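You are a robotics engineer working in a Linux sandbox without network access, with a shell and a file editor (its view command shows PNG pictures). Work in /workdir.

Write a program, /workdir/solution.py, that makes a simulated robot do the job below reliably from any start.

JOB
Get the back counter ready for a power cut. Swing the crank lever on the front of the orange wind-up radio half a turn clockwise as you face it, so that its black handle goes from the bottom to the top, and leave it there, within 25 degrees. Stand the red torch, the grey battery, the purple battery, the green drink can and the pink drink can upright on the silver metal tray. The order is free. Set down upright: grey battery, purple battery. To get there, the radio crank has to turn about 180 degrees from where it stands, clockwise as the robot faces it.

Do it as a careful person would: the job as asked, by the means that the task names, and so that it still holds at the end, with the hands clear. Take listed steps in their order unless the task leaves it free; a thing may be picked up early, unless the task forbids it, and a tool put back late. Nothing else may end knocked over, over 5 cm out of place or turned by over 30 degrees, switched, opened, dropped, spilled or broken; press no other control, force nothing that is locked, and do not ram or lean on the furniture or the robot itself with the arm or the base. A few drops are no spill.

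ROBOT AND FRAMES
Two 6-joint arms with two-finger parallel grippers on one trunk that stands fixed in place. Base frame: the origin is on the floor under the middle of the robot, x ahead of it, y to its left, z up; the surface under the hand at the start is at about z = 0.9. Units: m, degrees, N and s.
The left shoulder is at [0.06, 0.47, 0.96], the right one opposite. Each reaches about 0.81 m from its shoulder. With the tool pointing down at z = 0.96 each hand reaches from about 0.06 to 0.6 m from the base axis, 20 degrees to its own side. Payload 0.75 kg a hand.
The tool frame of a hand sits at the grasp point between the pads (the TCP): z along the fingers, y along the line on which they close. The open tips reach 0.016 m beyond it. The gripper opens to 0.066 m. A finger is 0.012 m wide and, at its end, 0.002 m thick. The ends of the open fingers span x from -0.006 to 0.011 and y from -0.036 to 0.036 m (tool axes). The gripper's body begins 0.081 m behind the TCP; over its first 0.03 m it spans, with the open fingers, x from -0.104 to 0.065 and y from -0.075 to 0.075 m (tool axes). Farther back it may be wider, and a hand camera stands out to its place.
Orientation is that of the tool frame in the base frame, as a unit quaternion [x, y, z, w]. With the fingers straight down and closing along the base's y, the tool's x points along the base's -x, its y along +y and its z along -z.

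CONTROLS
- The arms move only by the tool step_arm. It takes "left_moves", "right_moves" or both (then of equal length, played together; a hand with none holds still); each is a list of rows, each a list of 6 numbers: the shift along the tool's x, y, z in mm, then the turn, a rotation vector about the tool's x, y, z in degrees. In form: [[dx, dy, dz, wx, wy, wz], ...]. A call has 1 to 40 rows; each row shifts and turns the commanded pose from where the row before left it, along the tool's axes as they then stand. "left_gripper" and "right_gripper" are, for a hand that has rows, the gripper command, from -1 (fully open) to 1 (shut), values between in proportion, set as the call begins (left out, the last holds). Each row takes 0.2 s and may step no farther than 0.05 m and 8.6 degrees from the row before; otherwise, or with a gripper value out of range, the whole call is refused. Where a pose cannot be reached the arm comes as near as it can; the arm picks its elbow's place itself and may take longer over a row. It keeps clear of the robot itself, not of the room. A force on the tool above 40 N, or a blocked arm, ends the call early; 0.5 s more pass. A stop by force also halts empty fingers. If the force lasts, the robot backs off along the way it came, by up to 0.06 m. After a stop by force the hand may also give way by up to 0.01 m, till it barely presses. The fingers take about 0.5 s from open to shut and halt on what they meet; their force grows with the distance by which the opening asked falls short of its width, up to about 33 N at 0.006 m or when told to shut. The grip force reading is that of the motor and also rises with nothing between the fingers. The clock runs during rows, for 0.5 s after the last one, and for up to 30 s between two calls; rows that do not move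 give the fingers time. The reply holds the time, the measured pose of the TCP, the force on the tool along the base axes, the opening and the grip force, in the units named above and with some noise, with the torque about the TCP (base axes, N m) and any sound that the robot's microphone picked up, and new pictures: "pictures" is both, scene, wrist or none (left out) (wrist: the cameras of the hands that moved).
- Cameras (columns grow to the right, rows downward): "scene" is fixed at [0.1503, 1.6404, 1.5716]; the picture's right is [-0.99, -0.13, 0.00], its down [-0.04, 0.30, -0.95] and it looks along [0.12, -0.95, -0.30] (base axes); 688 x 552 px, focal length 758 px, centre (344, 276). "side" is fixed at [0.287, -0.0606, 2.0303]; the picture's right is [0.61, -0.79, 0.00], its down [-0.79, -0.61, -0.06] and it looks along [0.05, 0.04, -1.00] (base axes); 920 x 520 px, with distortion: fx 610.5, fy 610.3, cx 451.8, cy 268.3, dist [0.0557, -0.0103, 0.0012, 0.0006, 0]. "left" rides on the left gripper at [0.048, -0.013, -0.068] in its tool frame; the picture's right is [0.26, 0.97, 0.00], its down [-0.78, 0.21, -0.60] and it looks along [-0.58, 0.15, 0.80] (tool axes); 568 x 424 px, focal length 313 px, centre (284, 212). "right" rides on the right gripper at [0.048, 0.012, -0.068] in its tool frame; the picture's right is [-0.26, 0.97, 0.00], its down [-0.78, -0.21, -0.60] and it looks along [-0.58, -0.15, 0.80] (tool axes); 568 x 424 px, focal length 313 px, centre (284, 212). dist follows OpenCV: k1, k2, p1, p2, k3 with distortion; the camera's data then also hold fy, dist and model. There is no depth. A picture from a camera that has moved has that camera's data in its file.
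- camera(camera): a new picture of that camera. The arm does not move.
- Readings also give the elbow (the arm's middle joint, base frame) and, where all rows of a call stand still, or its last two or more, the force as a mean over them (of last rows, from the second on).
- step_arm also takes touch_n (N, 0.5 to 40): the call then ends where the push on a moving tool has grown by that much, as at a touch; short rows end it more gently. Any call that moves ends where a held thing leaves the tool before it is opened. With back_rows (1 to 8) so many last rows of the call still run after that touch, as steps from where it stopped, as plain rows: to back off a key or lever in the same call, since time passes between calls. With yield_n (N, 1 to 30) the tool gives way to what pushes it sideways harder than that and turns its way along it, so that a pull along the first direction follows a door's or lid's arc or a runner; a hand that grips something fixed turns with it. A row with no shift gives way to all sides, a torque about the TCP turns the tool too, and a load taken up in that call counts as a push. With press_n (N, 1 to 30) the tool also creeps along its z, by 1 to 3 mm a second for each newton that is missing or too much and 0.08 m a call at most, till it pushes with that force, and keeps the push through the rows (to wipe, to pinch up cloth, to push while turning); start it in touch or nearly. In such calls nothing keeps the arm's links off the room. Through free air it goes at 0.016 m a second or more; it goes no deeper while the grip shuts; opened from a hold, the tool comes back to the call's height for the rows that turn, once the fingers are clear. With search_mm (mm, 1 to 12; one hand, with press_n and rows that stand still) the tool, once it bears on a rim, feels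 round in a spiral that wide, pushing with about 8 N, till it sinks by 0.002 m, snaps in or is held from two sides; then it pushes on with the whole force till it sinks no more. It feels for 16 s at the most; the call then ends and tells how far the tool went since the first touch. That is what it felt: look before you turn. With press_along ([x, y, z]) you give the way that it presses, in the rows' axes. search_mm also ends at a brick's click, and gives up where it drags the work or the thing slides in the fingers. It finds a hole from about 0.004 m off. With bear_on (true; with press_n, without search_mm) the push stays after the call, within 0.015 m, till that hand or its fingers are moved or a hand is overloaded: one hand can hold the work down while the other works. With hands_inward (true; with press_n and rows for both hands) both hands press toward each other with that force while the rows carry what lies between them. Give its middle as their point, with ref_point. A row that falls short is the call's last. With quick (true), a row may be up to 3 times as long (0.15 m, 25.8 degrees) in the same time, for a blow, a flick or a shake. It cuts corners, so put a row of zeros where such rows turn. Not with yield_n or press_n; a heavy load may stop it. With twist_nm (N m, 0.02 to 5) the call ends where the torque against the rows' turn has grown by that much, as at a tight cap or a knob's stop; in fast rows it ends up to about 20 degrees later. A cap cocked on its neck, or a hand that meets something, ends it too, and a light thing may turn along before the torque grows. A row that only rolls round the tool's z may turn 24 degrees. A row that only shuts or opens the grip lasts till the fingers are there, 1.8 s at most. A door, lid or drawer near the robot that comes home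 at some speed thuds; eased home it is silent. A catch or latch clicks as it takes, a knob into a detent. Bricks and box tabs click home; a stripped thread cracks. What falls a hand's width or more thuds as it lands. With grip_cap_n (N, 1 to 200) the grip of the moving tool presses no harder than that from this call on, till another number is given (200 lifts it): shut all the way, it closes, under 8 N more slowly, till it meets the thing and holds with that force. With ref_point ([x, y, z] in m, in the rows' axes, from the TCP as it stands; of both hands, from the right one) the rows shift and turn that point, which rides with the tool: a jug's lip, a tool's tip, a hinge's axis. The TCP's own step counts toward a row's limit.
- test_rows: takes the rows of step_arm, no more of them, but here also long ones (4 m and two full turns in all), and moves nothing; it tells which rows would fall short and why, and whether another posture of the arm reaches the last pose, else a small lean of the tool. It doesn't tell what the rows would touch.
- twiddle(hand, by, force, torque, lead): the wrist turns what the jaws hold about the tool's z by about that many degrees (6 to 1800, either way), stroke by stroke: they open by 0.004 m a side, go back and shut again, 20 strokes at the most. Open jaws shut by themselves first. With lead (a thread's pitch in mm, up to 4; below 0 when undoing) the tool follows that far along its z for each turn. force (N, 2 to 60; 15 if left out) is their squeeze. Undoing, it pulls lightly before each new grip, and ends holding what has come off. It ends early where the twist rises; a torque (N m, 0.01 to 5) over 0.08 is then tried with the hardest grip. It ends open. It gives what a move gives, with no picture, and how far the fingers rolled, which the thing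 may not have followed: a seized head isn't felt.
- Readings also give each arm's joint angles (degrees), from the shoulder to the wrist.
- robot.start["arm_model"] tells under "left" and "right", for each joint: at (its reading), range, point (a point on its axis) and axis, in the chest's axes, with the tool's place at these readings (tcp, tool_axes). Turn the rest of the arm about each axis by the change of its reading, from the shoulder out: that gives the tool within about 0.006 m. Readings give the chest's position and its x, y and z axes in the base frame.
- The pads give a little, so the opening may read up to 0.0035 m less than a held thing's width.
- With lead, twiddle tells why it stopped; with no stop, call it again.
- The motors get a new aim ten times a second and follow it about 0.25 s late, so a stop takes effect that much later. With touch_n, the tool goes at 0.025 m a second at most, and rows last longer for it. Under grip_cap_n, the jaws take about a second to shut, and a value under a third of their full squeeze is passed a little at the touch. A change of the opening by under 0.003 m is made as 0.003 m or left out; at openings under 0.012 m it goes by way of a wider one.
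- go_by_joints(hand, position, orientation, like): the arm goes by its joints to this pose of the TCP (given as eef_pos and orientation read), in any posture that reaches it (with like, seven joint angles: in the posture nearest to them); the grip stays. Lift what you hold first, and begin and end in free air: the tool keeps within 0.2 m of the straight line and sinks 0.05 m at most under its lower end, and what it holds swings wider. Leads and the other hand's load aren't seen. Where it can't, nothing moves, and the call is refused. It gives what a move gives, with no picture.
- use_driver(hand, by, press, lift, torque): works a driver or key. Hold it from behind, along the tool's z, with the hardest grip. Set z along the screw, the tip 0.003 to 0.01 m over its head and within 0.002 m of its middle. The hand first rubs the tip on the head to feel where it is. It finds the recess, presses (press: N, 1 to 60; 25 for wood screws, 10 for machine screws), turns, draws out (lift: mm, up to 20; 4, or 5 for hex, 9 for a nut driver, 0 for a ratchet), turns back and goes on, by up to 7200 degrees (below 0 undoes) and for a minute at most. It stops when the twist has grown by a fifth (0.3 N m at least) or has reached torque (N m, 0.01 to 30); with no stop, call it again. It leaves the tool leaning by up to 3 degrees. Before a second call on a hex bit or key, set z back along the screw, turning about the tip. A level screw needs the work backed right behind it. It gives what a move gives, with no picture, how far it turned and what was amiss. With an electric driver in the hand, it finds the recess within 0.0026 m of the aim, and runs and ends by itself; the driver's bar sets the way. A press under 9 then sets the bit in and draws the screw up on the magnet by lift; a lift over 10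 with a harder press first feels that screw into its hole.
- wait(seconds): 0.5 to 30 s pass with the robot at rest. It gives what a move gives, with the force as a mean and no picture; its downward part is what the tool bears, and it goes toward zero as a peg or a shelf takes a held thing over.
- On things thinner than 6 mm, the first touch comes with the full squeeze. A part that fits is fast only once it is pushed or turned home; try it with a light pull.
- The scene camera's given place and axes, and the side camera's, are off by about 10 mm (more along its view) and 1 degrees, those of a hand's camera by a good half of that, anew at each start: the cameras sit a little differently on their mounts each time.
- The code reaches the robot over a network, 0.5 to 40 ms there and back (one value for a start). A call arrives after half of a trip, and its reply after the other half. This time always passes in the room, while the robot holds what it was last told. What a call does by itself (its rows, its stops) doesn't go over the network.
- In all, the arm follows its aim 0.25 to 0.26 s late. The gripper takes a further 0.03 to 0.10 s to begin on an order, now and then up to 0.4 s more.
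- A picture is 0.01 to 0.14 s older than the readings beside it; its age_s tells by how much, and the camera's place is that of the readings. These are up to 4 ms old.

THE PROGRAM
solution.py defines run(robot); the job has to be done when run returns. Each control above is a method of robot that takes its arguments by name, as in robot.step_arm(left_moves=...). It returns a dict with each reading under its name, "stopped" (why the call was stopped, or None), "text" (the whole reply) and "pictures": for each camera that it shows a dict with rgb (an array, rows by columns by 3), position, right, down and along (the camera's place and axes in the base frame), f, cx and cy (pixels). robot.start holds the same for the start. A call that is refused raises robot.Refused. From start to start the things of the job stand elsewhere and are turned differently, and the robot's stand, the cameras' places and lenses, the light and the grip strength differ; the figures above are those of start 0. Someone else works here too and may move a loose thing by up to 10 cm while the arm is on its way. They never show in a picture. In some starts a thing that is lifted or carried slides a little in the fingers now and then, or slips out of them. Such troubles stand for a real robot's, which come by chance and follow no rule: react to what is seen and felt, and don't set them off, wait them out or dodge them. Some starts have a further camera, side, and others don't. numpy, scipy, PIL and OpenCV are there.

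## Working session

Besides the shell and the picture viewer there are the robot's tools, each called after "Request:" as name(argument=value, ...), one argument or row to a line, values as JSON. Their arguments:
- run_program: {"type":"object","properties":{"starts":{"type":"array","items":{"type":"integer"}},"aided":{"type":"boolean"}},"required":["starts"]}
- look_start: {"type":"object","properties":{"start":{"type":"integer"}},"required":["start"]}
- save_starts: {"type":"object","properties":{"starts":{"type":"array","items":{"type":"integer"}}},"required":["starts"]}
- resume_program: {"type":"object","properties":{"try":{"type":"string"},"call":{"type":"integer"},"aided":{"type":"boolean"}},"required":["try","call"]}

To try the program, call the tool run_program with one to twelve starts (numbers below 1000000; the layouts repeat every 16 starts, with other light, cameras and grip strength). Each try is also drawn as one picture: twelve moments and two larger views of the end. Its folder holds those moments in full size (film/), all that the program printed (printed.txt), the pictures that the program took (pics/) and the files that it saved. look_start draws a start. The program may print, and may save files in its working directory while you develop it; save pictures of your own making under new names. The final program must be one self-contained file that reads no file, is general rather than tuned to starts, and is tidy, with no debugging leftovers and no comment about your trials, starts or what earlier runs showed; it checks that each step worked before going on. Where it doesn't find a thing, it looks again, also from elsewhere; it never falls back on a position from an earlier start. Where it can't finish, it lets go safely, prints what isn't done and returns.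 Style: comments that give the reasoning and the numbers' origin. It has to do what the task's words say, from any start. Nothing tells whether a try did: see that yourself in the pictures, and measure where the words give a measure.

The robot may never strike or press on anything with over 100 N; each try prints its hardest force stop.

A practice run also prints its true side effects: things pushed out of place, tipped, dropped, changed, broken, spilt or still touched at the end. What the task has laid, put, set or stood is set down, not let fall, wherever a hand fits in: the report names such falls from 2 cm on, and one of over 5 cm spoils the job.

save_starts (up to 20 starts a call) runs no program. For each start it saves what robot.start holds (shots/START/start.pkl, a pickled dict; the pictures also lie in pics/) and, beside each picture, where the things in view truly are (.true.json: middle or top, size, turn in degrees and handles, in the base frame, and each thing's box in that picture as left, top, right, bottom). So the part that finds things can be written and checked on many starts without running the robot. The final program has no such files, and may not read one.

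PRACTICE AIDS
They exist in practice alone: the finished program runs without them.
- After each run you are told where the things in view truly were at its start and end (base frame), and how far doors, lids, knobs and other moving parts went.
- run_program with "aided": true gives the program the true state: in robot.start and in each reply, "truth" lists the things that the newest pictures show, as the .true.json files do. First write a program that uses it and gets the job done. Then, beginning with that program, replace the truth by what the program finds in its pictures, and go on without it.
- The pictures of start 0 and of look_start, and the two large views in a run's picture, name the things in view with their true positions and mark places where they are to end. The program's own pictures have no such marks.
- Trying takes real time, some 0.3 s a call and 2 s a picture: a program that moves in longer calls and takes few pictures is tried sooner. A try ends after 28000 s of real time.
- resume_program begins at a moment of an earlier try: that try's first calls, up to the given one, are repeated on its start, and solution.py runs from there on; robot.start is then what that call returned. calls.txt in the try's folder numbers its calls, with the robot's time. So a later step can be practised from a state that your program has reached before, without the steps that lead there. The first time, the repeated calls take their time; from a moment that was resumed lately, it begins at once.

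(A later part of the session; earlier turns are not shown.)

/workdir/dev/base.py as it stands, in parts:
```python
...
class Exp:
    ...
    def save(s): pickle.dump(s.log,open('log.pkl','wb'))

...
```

View /workdir/view/e0.png

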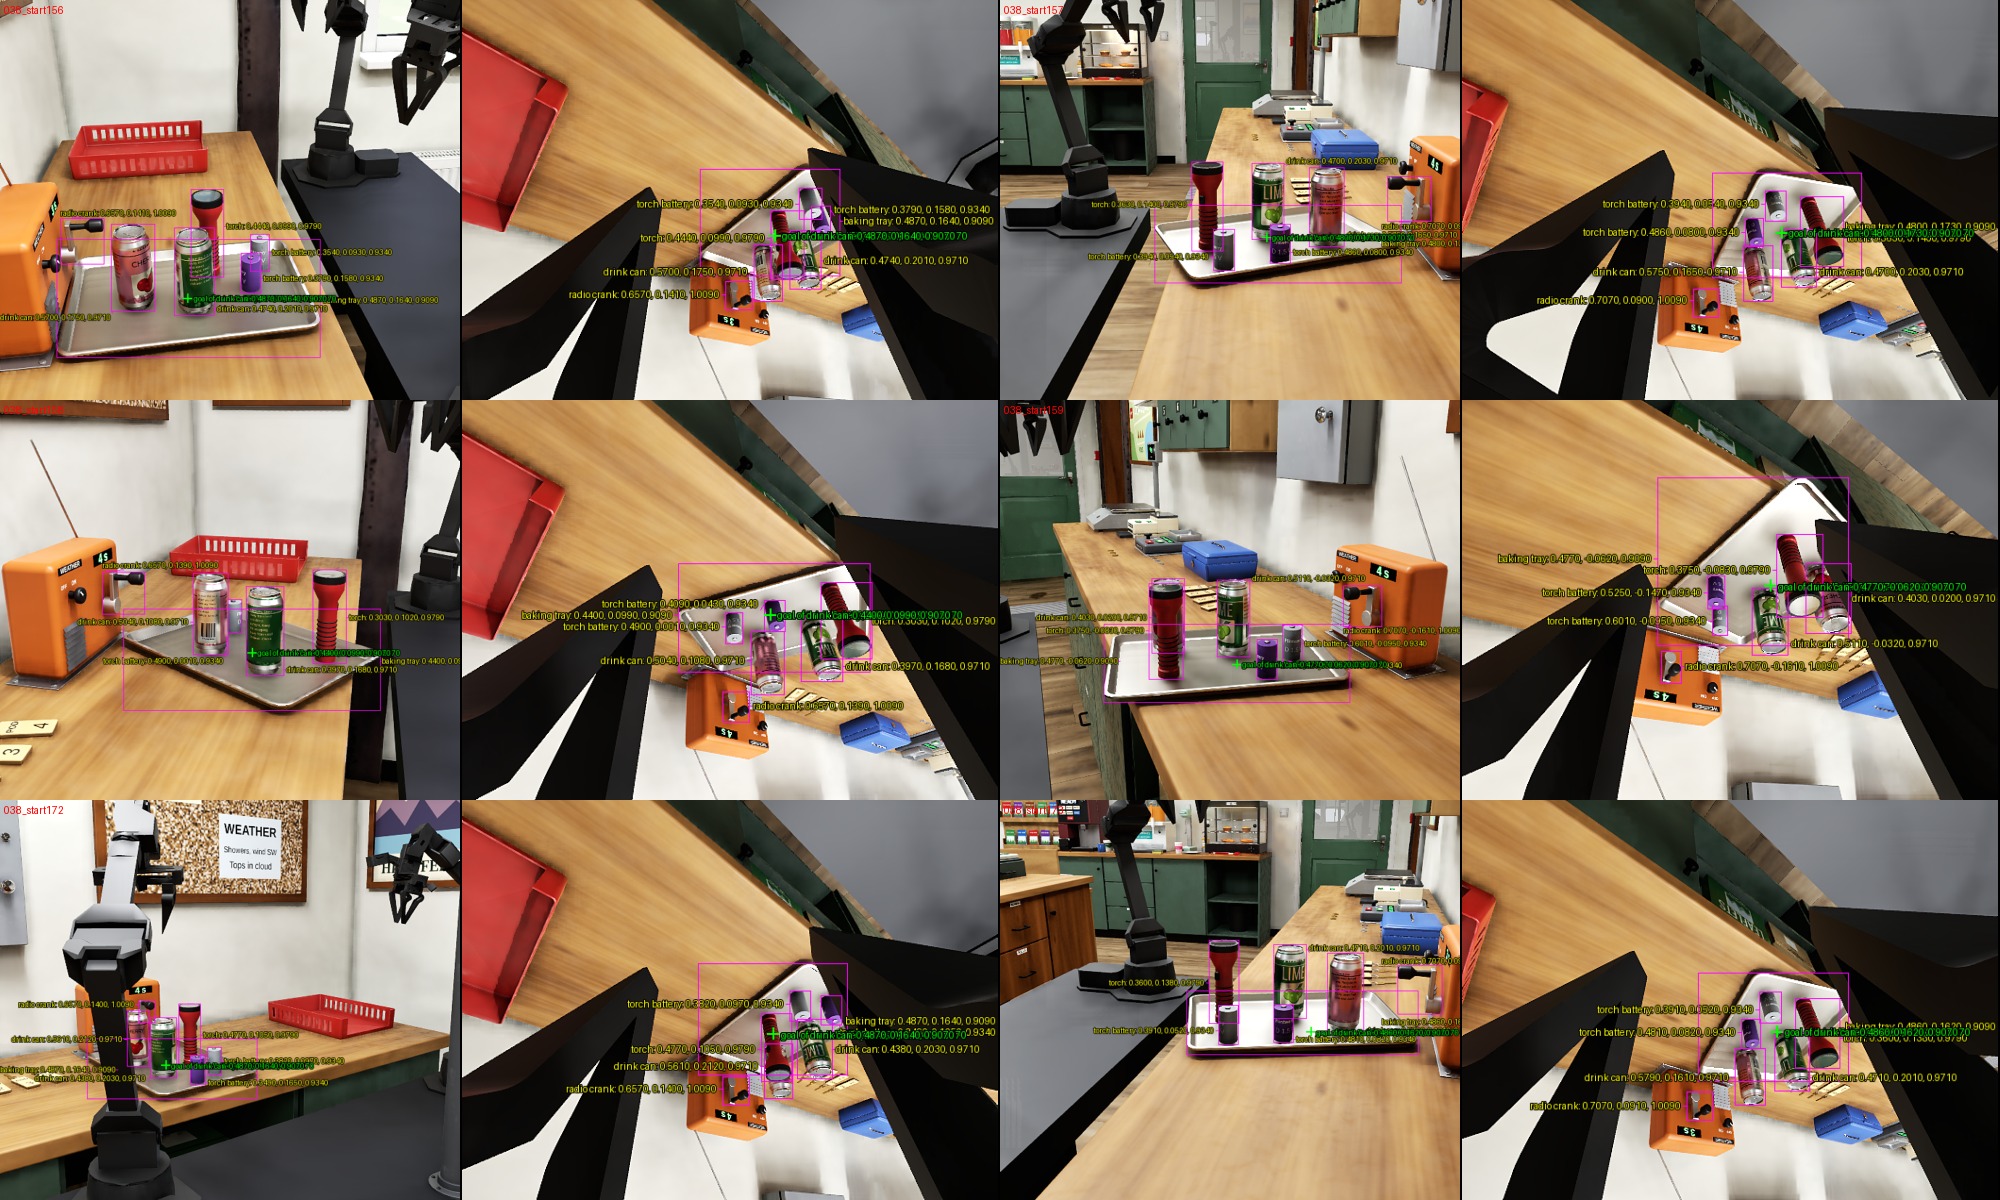

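View /workdir/view/e1.png

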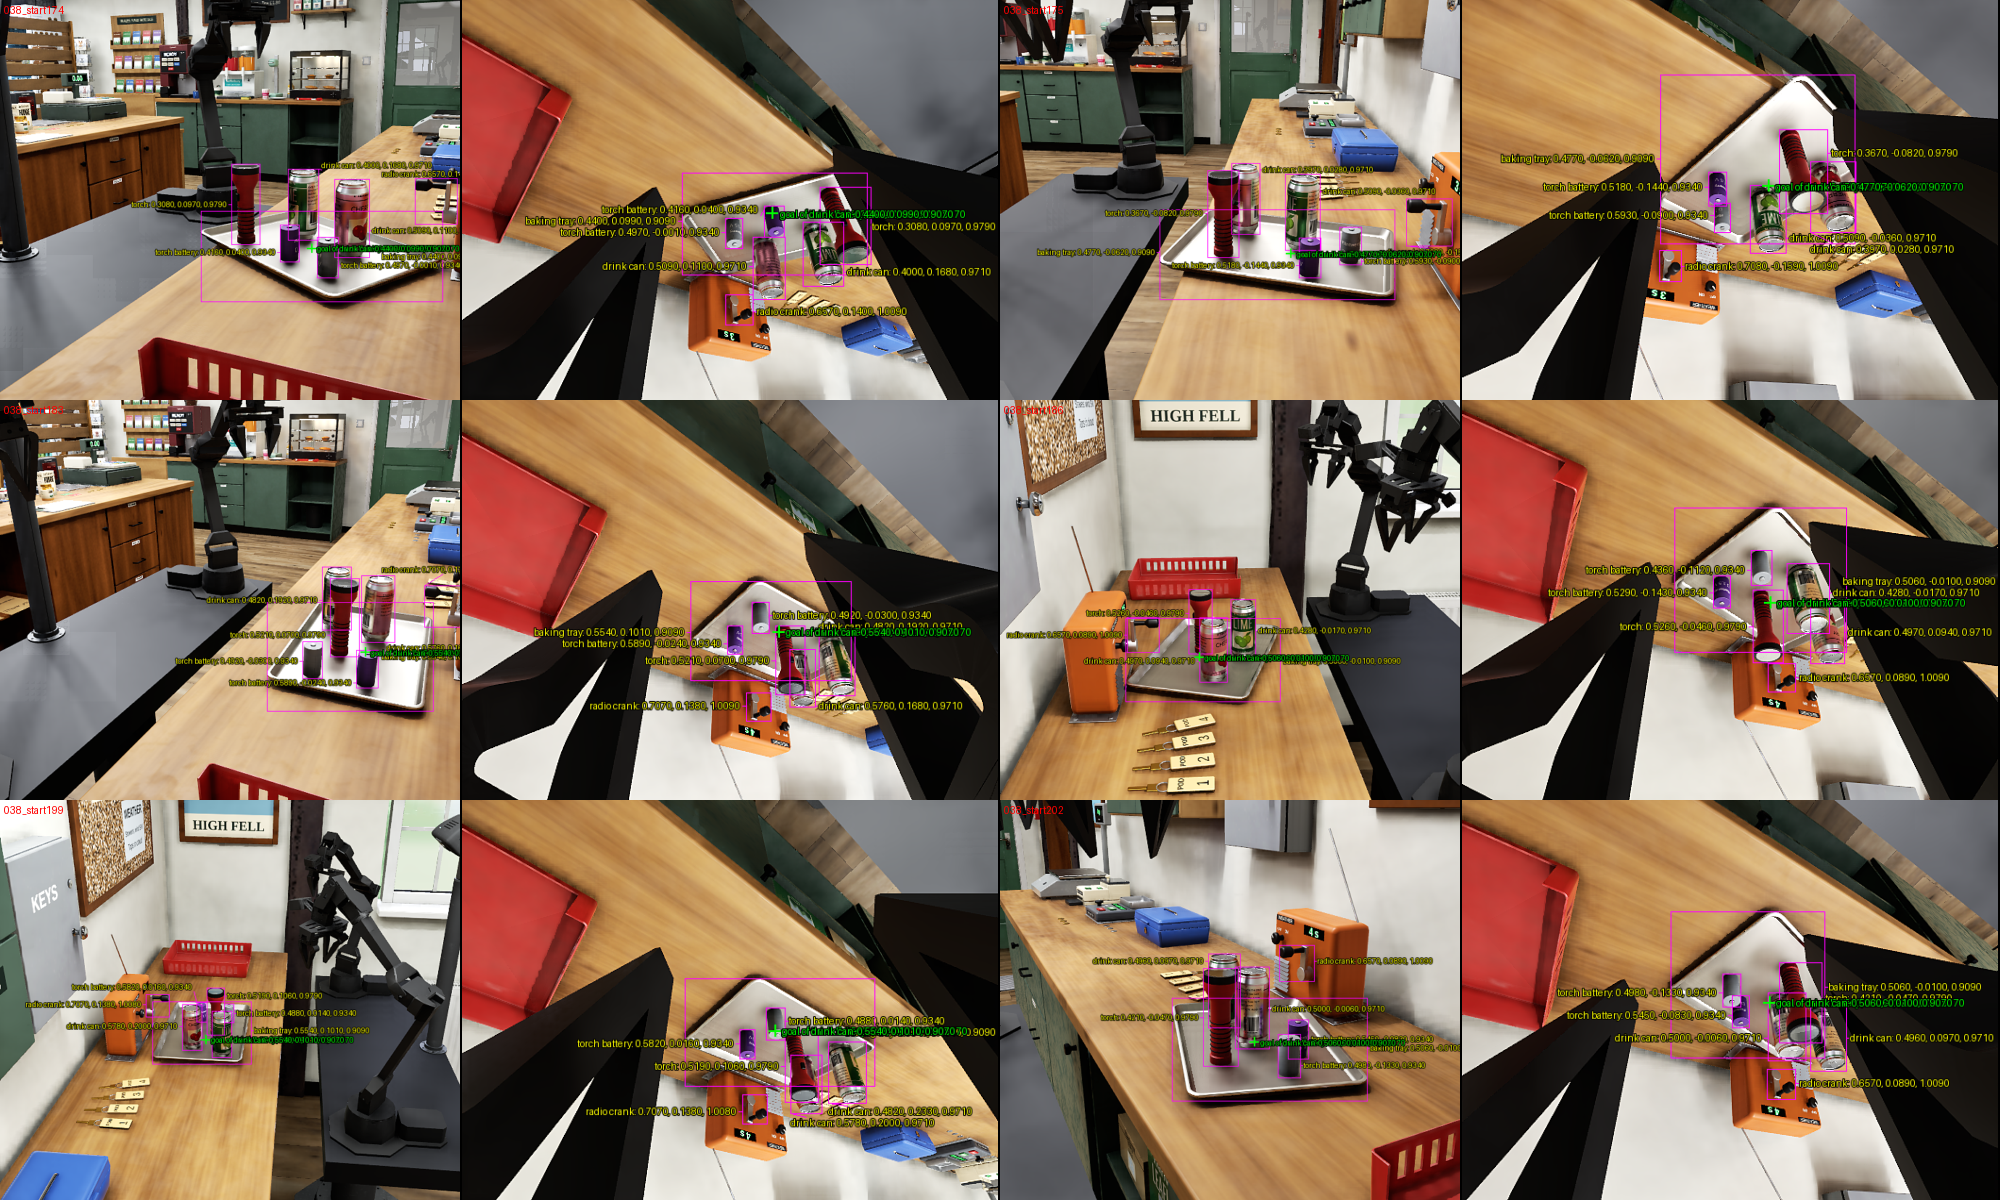

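View /workdir/runs/038_start157/film.png

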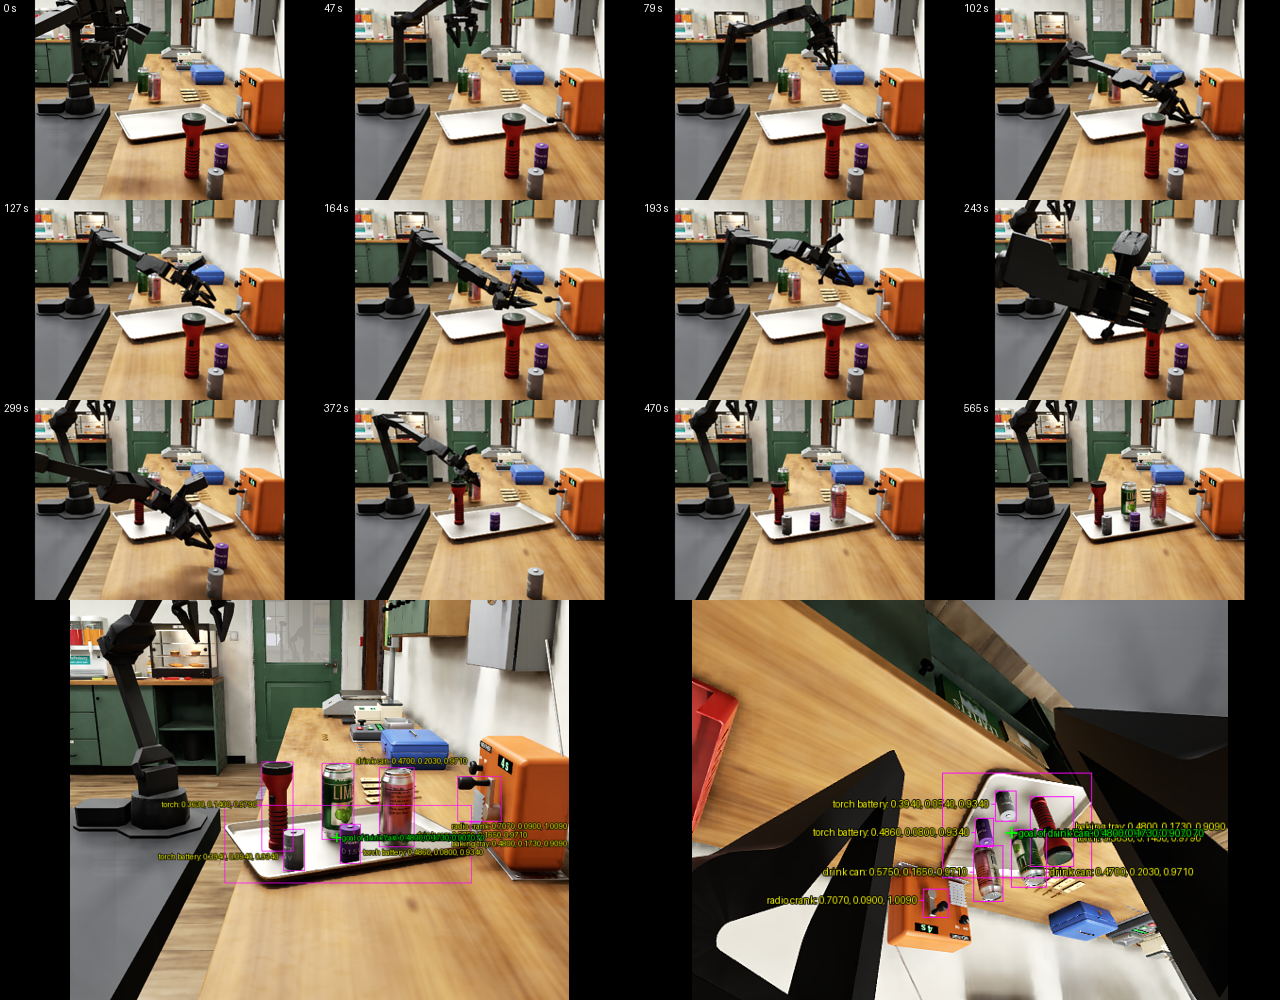

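```bash
cd /workdir && grep -n joints runs/038_start157/calls.txt runs/038_start159/calls.txt; python - <<'EOF'
from PIL import Image
import glob
fs=sorted(glob.glob('runs/038_start157/film/*.png'))
print(Image.open(fs[0]).size)
W,H=Image.open(fs[0]).size
sheet=Image.new('RGB',(3*620,4*330))
for k,f in enumerate(fs):
    im=Image.open(f).crop((int(W*.25),int(H*.4),W,int(H*.85))).resize((620,330))
    sheet.paste(im,((k%3)*620,(k//3)*330))
sheet.save('view/a.png')
EOF
```

```text
runs/038_start157/calls.txt:37:37 106.1 s go_by_joints
runs/038_start157/calls.txt:39:39 108.4 s go_by_joints
runs/038_start157/calls.txt:45:45 114.8 s go_by_joints
runs/038_start159/calls.txt:27:27 94.7 s go_by_joints
(640, 400)
```

View /workdir/view/a.png

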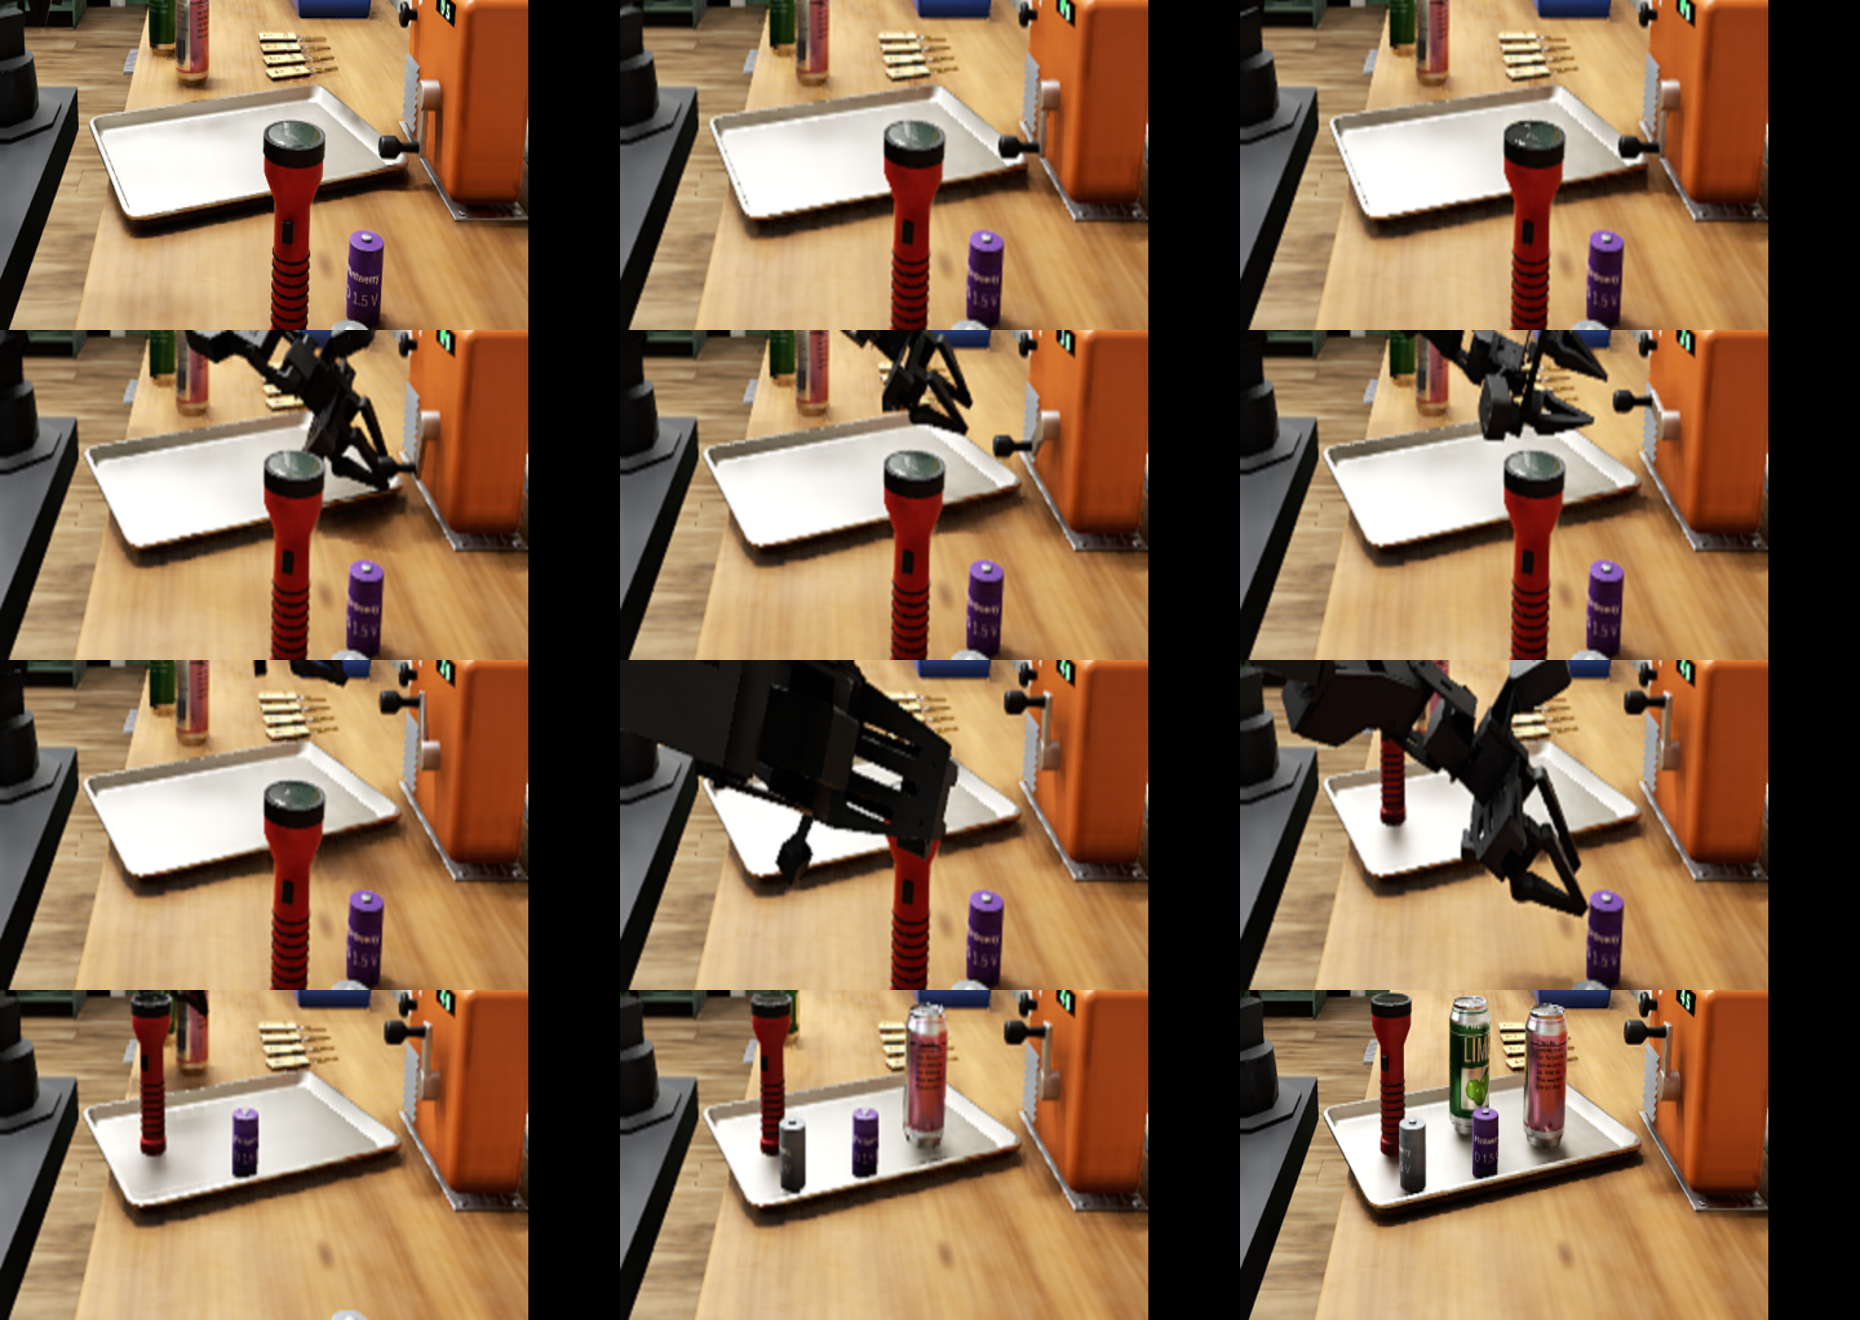

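```bash
cd /workdir && cat src/70_plan.py
```

```text
# ---------------------------------------------------------------- order, grasps and spots

# How far from its foot a thing is held, its width there, the opening on the way in and its weight.
# Upright, each is held above its middle, so it hangs straight, and far enough below its top to stay
# in the pads if it slides a little. Lying, it is held close to its middle, so it doesn't swing.
Grip = namedtuple("Grip", "height width opening weight")
GRIPS = {CAN: Grip(0.095, 0.058, OPEN, 3.0), TORCH: Grip(0.135, 0.053, OPEN, 1.0), CELL: Grip(0.04, 0.033, 0.054, 1.2)}
LYING_GRIPS = {CAN: Grip(0.072, 0.058, OPEN, 3.0), TORCH: Grip(0.072, 0.033, 0.054, 1.0),
               CELL: Grip(0.036, 0.033, 0.052, 1.2)}
LEANS = np.array([25, 35, 45, 55, 62])[:, None, None]       # angles between the fingers and a thing's axis
SWINGS = np.arange(-45, 46, 15)                             # azimuths of the hand, from straight out
WIDE_SWINGS = np.arange(-90, 91, 15)                        # a thing may be hemmed in where it is found
KNOB_OPENING = 0.052
KNOB_HOLD = 0.004       # the handle is held this far beyond the TCP, which spares that much reach
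CARRY_HEIGHT = 0.035    # clears the tray's rim of 0.018 though the thing slides a little in the pads
TRAY_FLOOR = np.array([0.18, 0.12])     # half the length and width inside the rim
CRANK = "crank"
Step = namedtuple("Step", "name hand cost take put")


def grip_for(thing):
    return (LYING_GRIPS if lies(thing.axis) else GRIPS)[thing.solid]


def above(grasp, top):
    """Straight over a grasp, with the fingertips a centimetre higher than the thing's top."""
    return shifted(grasp, UP * (top + 0.026 - grasp[..., 2:3]))


def lookout(grasp, top, lying):
    """Drawn back from `above` till most of the thing is in sight. The camera sees no more steeply
    down than the fingers point, so a tall thing and a big lean need more room."""
    axes = tool_axes(grasp)
    if lying:
        return shifted(above(grasp, top), 0.03 * axes[..., 0] * [1, 1, 0] - 0.05 * axes[..., 2])
    back = np.clip(1.1 * (top - TOP) * np.tan(np.radians(grasp[..., 4:5])) - 0.1, 0.045, 0.1)
    return shifted(above(grasp, top), 0.005 * UP - back * unit(axes[..., 2] * [1, 1, 0]))


def stages(grasps, top, lying):
    return [grasps, above(grasps, top), lookout(grasps, top, lying)]


def hold_point(foot, axis, grip):
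    """Where the TCP goes. On a lying thing it stays a little high, so the tips clear the counter."""
    point = foot + axis * grip.height
    return at_height(point, max(point[2], TOP + 0.022))


def upright_grasps(hand, places, grip, swings):
    """Grasps by lean, place and swing, and a small cost for the less natural ones."""
    points = at_height(places, TOP + grip.height)[:, None]
    return (make_poses(points, heading(points - SHOULDER[hand]) + swings, LEANS),
            0.03 * (swings / 45) ** 2 + 0.2 * ramp(abs(swings), 45, 90) + 0.03 * ((LEANS - 42) / 20) ** 2)


def lying_grasps(hand, thing, leans):
    """What the upright grasps become when the thing lies, with the hand more or less above it."""
    solid, axis, leans = thing.solid, thing.axis, np.radians(leans)[..., None]
    point = hold_point(middle_of(solid, thing.place, axis) - axis * solid.height / 2, axis, grip_for(thing))
    aside, spin = unit(np.cross(UP, axis)), np.radians(np.tile(np.arange(-30, 31, 10), 2))[:, None]
    toward = np.cos(spin) * np.cross(aside, axis) + np.sin(spin) * aside
    x, z = -np.cos(leans) * toward - np.sin(leans) * axis, np.sin(leans) * toward - np.cos(leans) * axis
    # A hand that points back toward the robot is given as leaning backward, not as turned round.
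    bearing = heading(point - SHOULDER[hand])
    outward = np.where(abs(wrapped(heading(z) - bearing)) > 90, -1, 1)
    poses = make_poses(point, bearing + wrapped(heading(outward[..., None] * z) - bearing),
                       outward * np.degrees(np.arccos(-z[..., 2])))
    poses[..., 5] = heading((x[..., None] * tool_axes(poses)).sum(-2)) % 360 - np.repeat([0, 360], len(spin) // 2)
    return poses


def tried(poses, failed):
    """The cost of being close to grasps that have failed."""
    return sum(0.4 * np.exp(-(((poses - pose)[..., 3:] / 12) ** 2).sum(-1)) for pose in failed)


def strained(hand, poses):
    """The cost of taking up a load far out. With the elbow bent by less than 50 degrees, the joints'
    friction and the load together read as the 40 N that stop the arm."""
    return 2.5 * ramp(stretch(hand, poses), 0.54, 0.575)


class Ways:
    """Poses that a hand could use, each with the stages that lead to it, and what they cost."""

    def __init__(self, hand, stages, width, fixed, extra):
        self.poses, self.known = stages[0], {}
        self.sweep = Sweep(hand, np.array(stages), hand_balls(hand, width))
        self.base = extra + risk(self.sweep.spare.min(0)) + sum(map(self.near, fixed))

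    def near(self, obstacle):
        if obstacle not in self.known:
            self.known[obstacle] = risk(self.sweep.gap(obstacle).min(0))
        return self.known[obstacle]

    def cost(self, obstacles):
        return self.base + sum(map(self.near, obstacles))


class Carry:
    """The ways for one hand to stand one thing on the tray. The hand leans there by the angle at
    which it took hold of the thing's axis, so the thing comes down upright."""

    def __init__(self, scene, thing, hand):
        self.scene, self.thing, self.hand, self.grip, self.known = scene, thing, hand, grip_for(thing), {}
        self.lay_out()

    def ways(self, stages, extra):
        return Ways(self.hand, stages, self.grip.opening, self.scene.fixtures(), extra)

    def ways_to_take(self, grasps, awkward=0.0):
        return self.ways(stages(grasps, self.thing.top(), lies(self.thing.axis)),
                         awkward + tried(grasps, self.scene.failed[self.thing.name]) + strained(self.hand, grasps))

    def lay_out(self):
        """Work out the ways to take it, the spots, the ways to put it there and the room that it needs."""
        thing, hand, solid = self.thing, self.hand, self.thing.solid
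        self.take = (self.ways_to_take(lying_grasps(hand, thing, LEANS)) if lies(thing.axis) else
                     self.ways_to_take(*upright_grasps(hand, thing.place[None], self.grip, WIDE_SWINGS)))
        local = np.mgrid[-0.125:0.126:0.03125, -0.066:0.067:0.033].reshape(2, -1).T
        self.spots, self.room, self.axis = self.scene.from_tray(local), solid.radius + 0.012, UP
        rim = risk(TRAY_FLOOR - abs(local) - solid.radius - 0.008).sum(1)
        way, (puts, awkward) = thing.place - self.spots, upright_grasps(hand, self.spots, self.grip, SWINGS)
        arrival = shifted(puts, (0.06 * unit(way) + CARRY_HEIGHT * UP)[:, None])
        self.put = self.ways([*stages(puts, TOP + solid.height, False), arrival],
                             awkward + (rim + 0.3 * np.linalg.norm(way, axis=1))[:, None])

    def crowding(self, other):
        """For each spot, the cost of another thing that stands close to it or in the way to it."""
        if other not in self.known:
            start, ends = (to_polar(self.hand, make_poses(x, 0, 0)) for x in (self.thing.place, self.spots))
            way = from_polar(self.hand, start + np.linspace(0.15, 0.8, 9)[:, None, None] * (ends - start))
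            self.known[other] = (risk(level_gap(other, *self.spots.T[:2]) - self.room)
                                 + 0.25 * ramp(level_gap(other, way[..., 0], way[..., 1]).min(0), 0.07, 0.02))
        return self.known[other]

    def choices(self, others):
        """(step, what stands there afterwards) for the best few spots."""
        take, put = self.take.cost(others)[:, 0], self.put.cost(others)
        total = take.min(1)[:, None] + put.min(2) + sum(map(self.crowding, others))
        for spot in np.argsort(total.min(0))[:20]:
            k = total[:, spot].argmin()
            step = Step(self.thing.name, self.hand, total[k, spot], self.take.poses[k, 0, take[k].argmin()],
                        self.put.poses[k, spot, put[k, spot].argmin()])
            yield step, Thing(self.thing.name, self.spots[spot], 0.01, self.axis).prism()


class Fetch(Carry):
    """A thing that lies far out with its top away from the robot, or close to something, can't be
    taken from that end. It is first laid down again, nearer to a shoulder and turned, in such a way
    that all of it rests on the bare counter and that the grasp for standing it up is then free."""

    def lay_out(self):
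        scene, thing, hand, solid = self.scene, self.thing, self.hand, self.thing.solid
        takes = lying_grasps(hand, thing, np.array([60, 75, 90, 105, 120, 132, 142])[:, None, None]).reshape(-1, 6)
        others = [other.prism() for other in scene.things.values() if other is not thing]
        takes = takes[np.argsort(self.ways_to_take(takes).cost(others))[:16], None, None]
        self.take = self.ways_to_take(takes)
        polar = np.mgrid[0.3:0.47:0.033, -10:50:7].reshape(2, -1).T * [1, INWARD[hand]]
        self.spots = from_polar(hand, np.c_[polar, np.full(len(polar), TOP), np.zeros((len(polar), 3))])[:, :3]
        self.room, self.axis = solid.height / 2 + 0.03, thing.axis
        puts = make_poses(at_height(self.spots, takes[0, 0, 0, 2])[:, None], polar[:, 1:] + WIDE_SWINGS[::2],
                          takes[..., 4], takes[..., 5])
        again = make_poses(puts[..., :3], puts[..., 3] - takes[..., 3] + heading(thing.axis), 55 - 90)
        along = unit(tool_axes(again)[..., 0] * [1, 1, 0]) * (solid.height - solid.radius) / 2
        x, y, _ = np.moveaxis(puts[..., :3] + [along, 0 * along, -along], -1, 0)
        # It needs room to roll a little without falling off, and key tags lie on the counter's back half.
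        tight = risk(puts[..., 0] - scene.edge() - 0.08) + risk(scene.edge() + 0.22 - x.max(0) - solid.radius)
        for outline in [scene.tray_outline(), *scene.box_prisms()]:
            tight += risk(level_gap(outline, x, y).min(0) - solid.radius - 0.01)
        # It is a step more, and less worth it each time that it hasn't helped.
        detour = 1.5 + scene.fetches[thing.name] + 0.3 * np.linalg.norm(thing.place - self.spots, axis=1)[:, None]
        self.put = self.ways(stages(puts, thing.top(), True) + stages(again, thing.top(), True),
                             detour + tight + strained(hand, again) + 0.001 * abs(puts - takes)[..., 3])


def crank_poses(handle, angle, azimuth, lean, skew):
    """Poses at the handle. It doesn't spin on its lever, so the hand has to roll along with it or
    it would roll out of the pads. With no skew, a pad faces the way that the handle goes."""
    poses, lever = make_poses(handle, azimuth, lean), angle + skew
    x, y, _ = np.moveaxis((crank_arm(lever)[..., None] * tool_axes(poses)).sum(-2), -1, 0)
    poses[..., 5] = lever + wrapped(np.degrees(np.arctan2(y, x)) - lever)
    return backed(poses, KNOB_HOLD)


def crank_lookout(pose):
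    """Drawn back from the handle and upright, where the camera sees it with the radio's panels."""
    return backed(make_poses(pose[..., :3], pose[..., 3], np.minimum(pose[..., 4], 58)), 0.075)


class Stroke:
    """How one hand turns the crank through a part of its half turn.

    Far out, the shoulder's friction alone reads as 30 N, close to the force that stops the arm. So
    the shoulder stays where it is as far as it can, and the wrist swings the hand."""

    def __init__(self, scene, hand, start, end):
        self.hand, self.angles, self.failed = hand, np.linspace(start, end, 5), scene.failed[CRANK]
        self.handles = scene.pivot + handle_offset(self.angles[:, None])
        # Wherever the tray's rim truly runs, the camera under the hand should stay above it.
        self.fixed = [*scene.fixtures(crank=False), prism(scene.pivot - [0.31, 0, 0], (0.2, 0.3), top=TOP + 0.014)]
        things = list(scene.prisms().values())
        seeds = [[INWARD[hand] * azimuth, 60, skew] * 2 for azimuth in (5, 30) for skew in (0, -180)]
        _, self.row = max((maximise(lambda rows: -self.ways(rows).cost(things), seed, [10, 7, 15] * 2, 12, 64)
                           for seed in seeds), key=lambda result: result[0])

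    def poses(self, rows, handle, angle):
        """Poses for rows that hold azimuth, lean and skew at the stroke's start and at its end."""
        share = np.clip((angle - self.angles[0]) / (self.angles[-1] - self.angles[0]), -0.3, 1.2)
        return crank_poses(handle, angle, *(rows[..., k] + share * (rows[..., k + 3] - rows[..., k]) for k in range(3)))

    def pose(self, handle, angle):
        return self.poses(self.row, handle, angle)

    def ways(self, rows):
        poses = self.poses(rows, self.handles, self.angles[:, None])
        axes, (elbow, wrist, _) = tool_axes(poses), arm_shape(self.hand, poses)
        shoulder, lift = (abs(np.diff(joint[..., 2], axis=0)).sum(0) for joint in (elbow, wrist))
        slant = abs(axes[..., 0, 1]).max(0)     # of the pads against the handle's axis
        twist = abs((axes[1:, ..., 2] * axes[:-1, ..., 0]).sum(-1)).sum(0)      # of the pads on the handle
        skews = (rows[:, [2, 5]] + 90) % 180 - 90
        awkward = (0.5 * (stretch(self.hand, poses).max(0) / 0.58) ** 60 + 8 * shoulder + lift
                   + 0.1 * (slant / 0.35) ** 4 + 0.1 * twist ** 2
                   + 0.025 * ((skews / 30) ** 2).sum(1) + 0.04 * ((rows[:, 5] - rows[:, 2]) / 15) ** 2)
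        return Ways(self.hand, [*poses, *backed(poses[[0, -1]], 0.05), crank_lookout(poses[0])], 0.032, self.fixed,
                    awkward + tried(poses[0], self.failed))


def strokes(scene, hand):
    """What is left of the half turn, in strokes short enough for the handle to stay in the pads."""
    ends = np.linspace(scene.angle, 180, 2 + int(abs(180 - scene.angle) / 52))
    return (Stroke(scene, hand, start, end) for start, end in zip(ends, ends[1:]))


class Swing:
    """What it costs one hand to turn the crank to the top."""

    def __init__(self, scene, hand):
        self.hand, self.ways = hand, [stroke.ways(stroke.row[None]) for stroke in strokes(scene, hand)]

    def choices(self, others):
        yield Step(CRANK, self.hand, sum(ways.cost(others)[0] for ways in self.ways), None, None), None


def options_for(scene, name):
    """The hands' ways to do a step, without those that are far worse than the best."""
    if name == CRANK:
        options = [Swing(scene, hand) for hand in HANDS]
    else:
        thing = scene.things[name]
        options = [kind(scene, thing, hand) for kind in (Carry, Fetch)[:1 + lies(thing.axis)] for hand in HANDS]
    placed = [other.prism() for other in scene.things.values() if other.name != name and scene.on_tray(other.name)]
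    costs = [next(option.choices(placed))[0].cost for option in options]
    return [option for option, cost in zip(options, costs) if cost < min(costs) + 0.5]


def plan(scene, todo, firsts):
    """The cheapest order of the open steps that begins with one of `firsts`, with a hand, a grasp and
    a spot for each: a beam search that keeps the best few beginnings for each set of finished steps."""
    options = {name: options_for(scene, name) for name in todo}
    beam = [(0.0, [], scene.prisms())]
    for _ in todo:
        grown = {}
        for cost, steps, stands in beam:
            done = {step.name for step in steps}
            for name in [name for name in todo if name not in done] if done else firsts:
                others = {other: stand for other, stand in stands.items() if other != name}
                for option in options[name]:
                    for step, stand in option.choices(list(others.values())):
                        after = {**others, name: stand} if stand else others
                        grown.setdefault(frozenset(done | {name}), []).append((cost + step.cost, steps + [step], after))
        beam = []
        for group in grown.values():
            group.sort(key=lambda entry: entry[0])
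            distinct = {frozenset(entry[2].values()): entry for entry in reversed(group)}
            beam += sorted(distinct.values(), key=lambda entry: entry[0])[:15]
    return beam[0][1]
```

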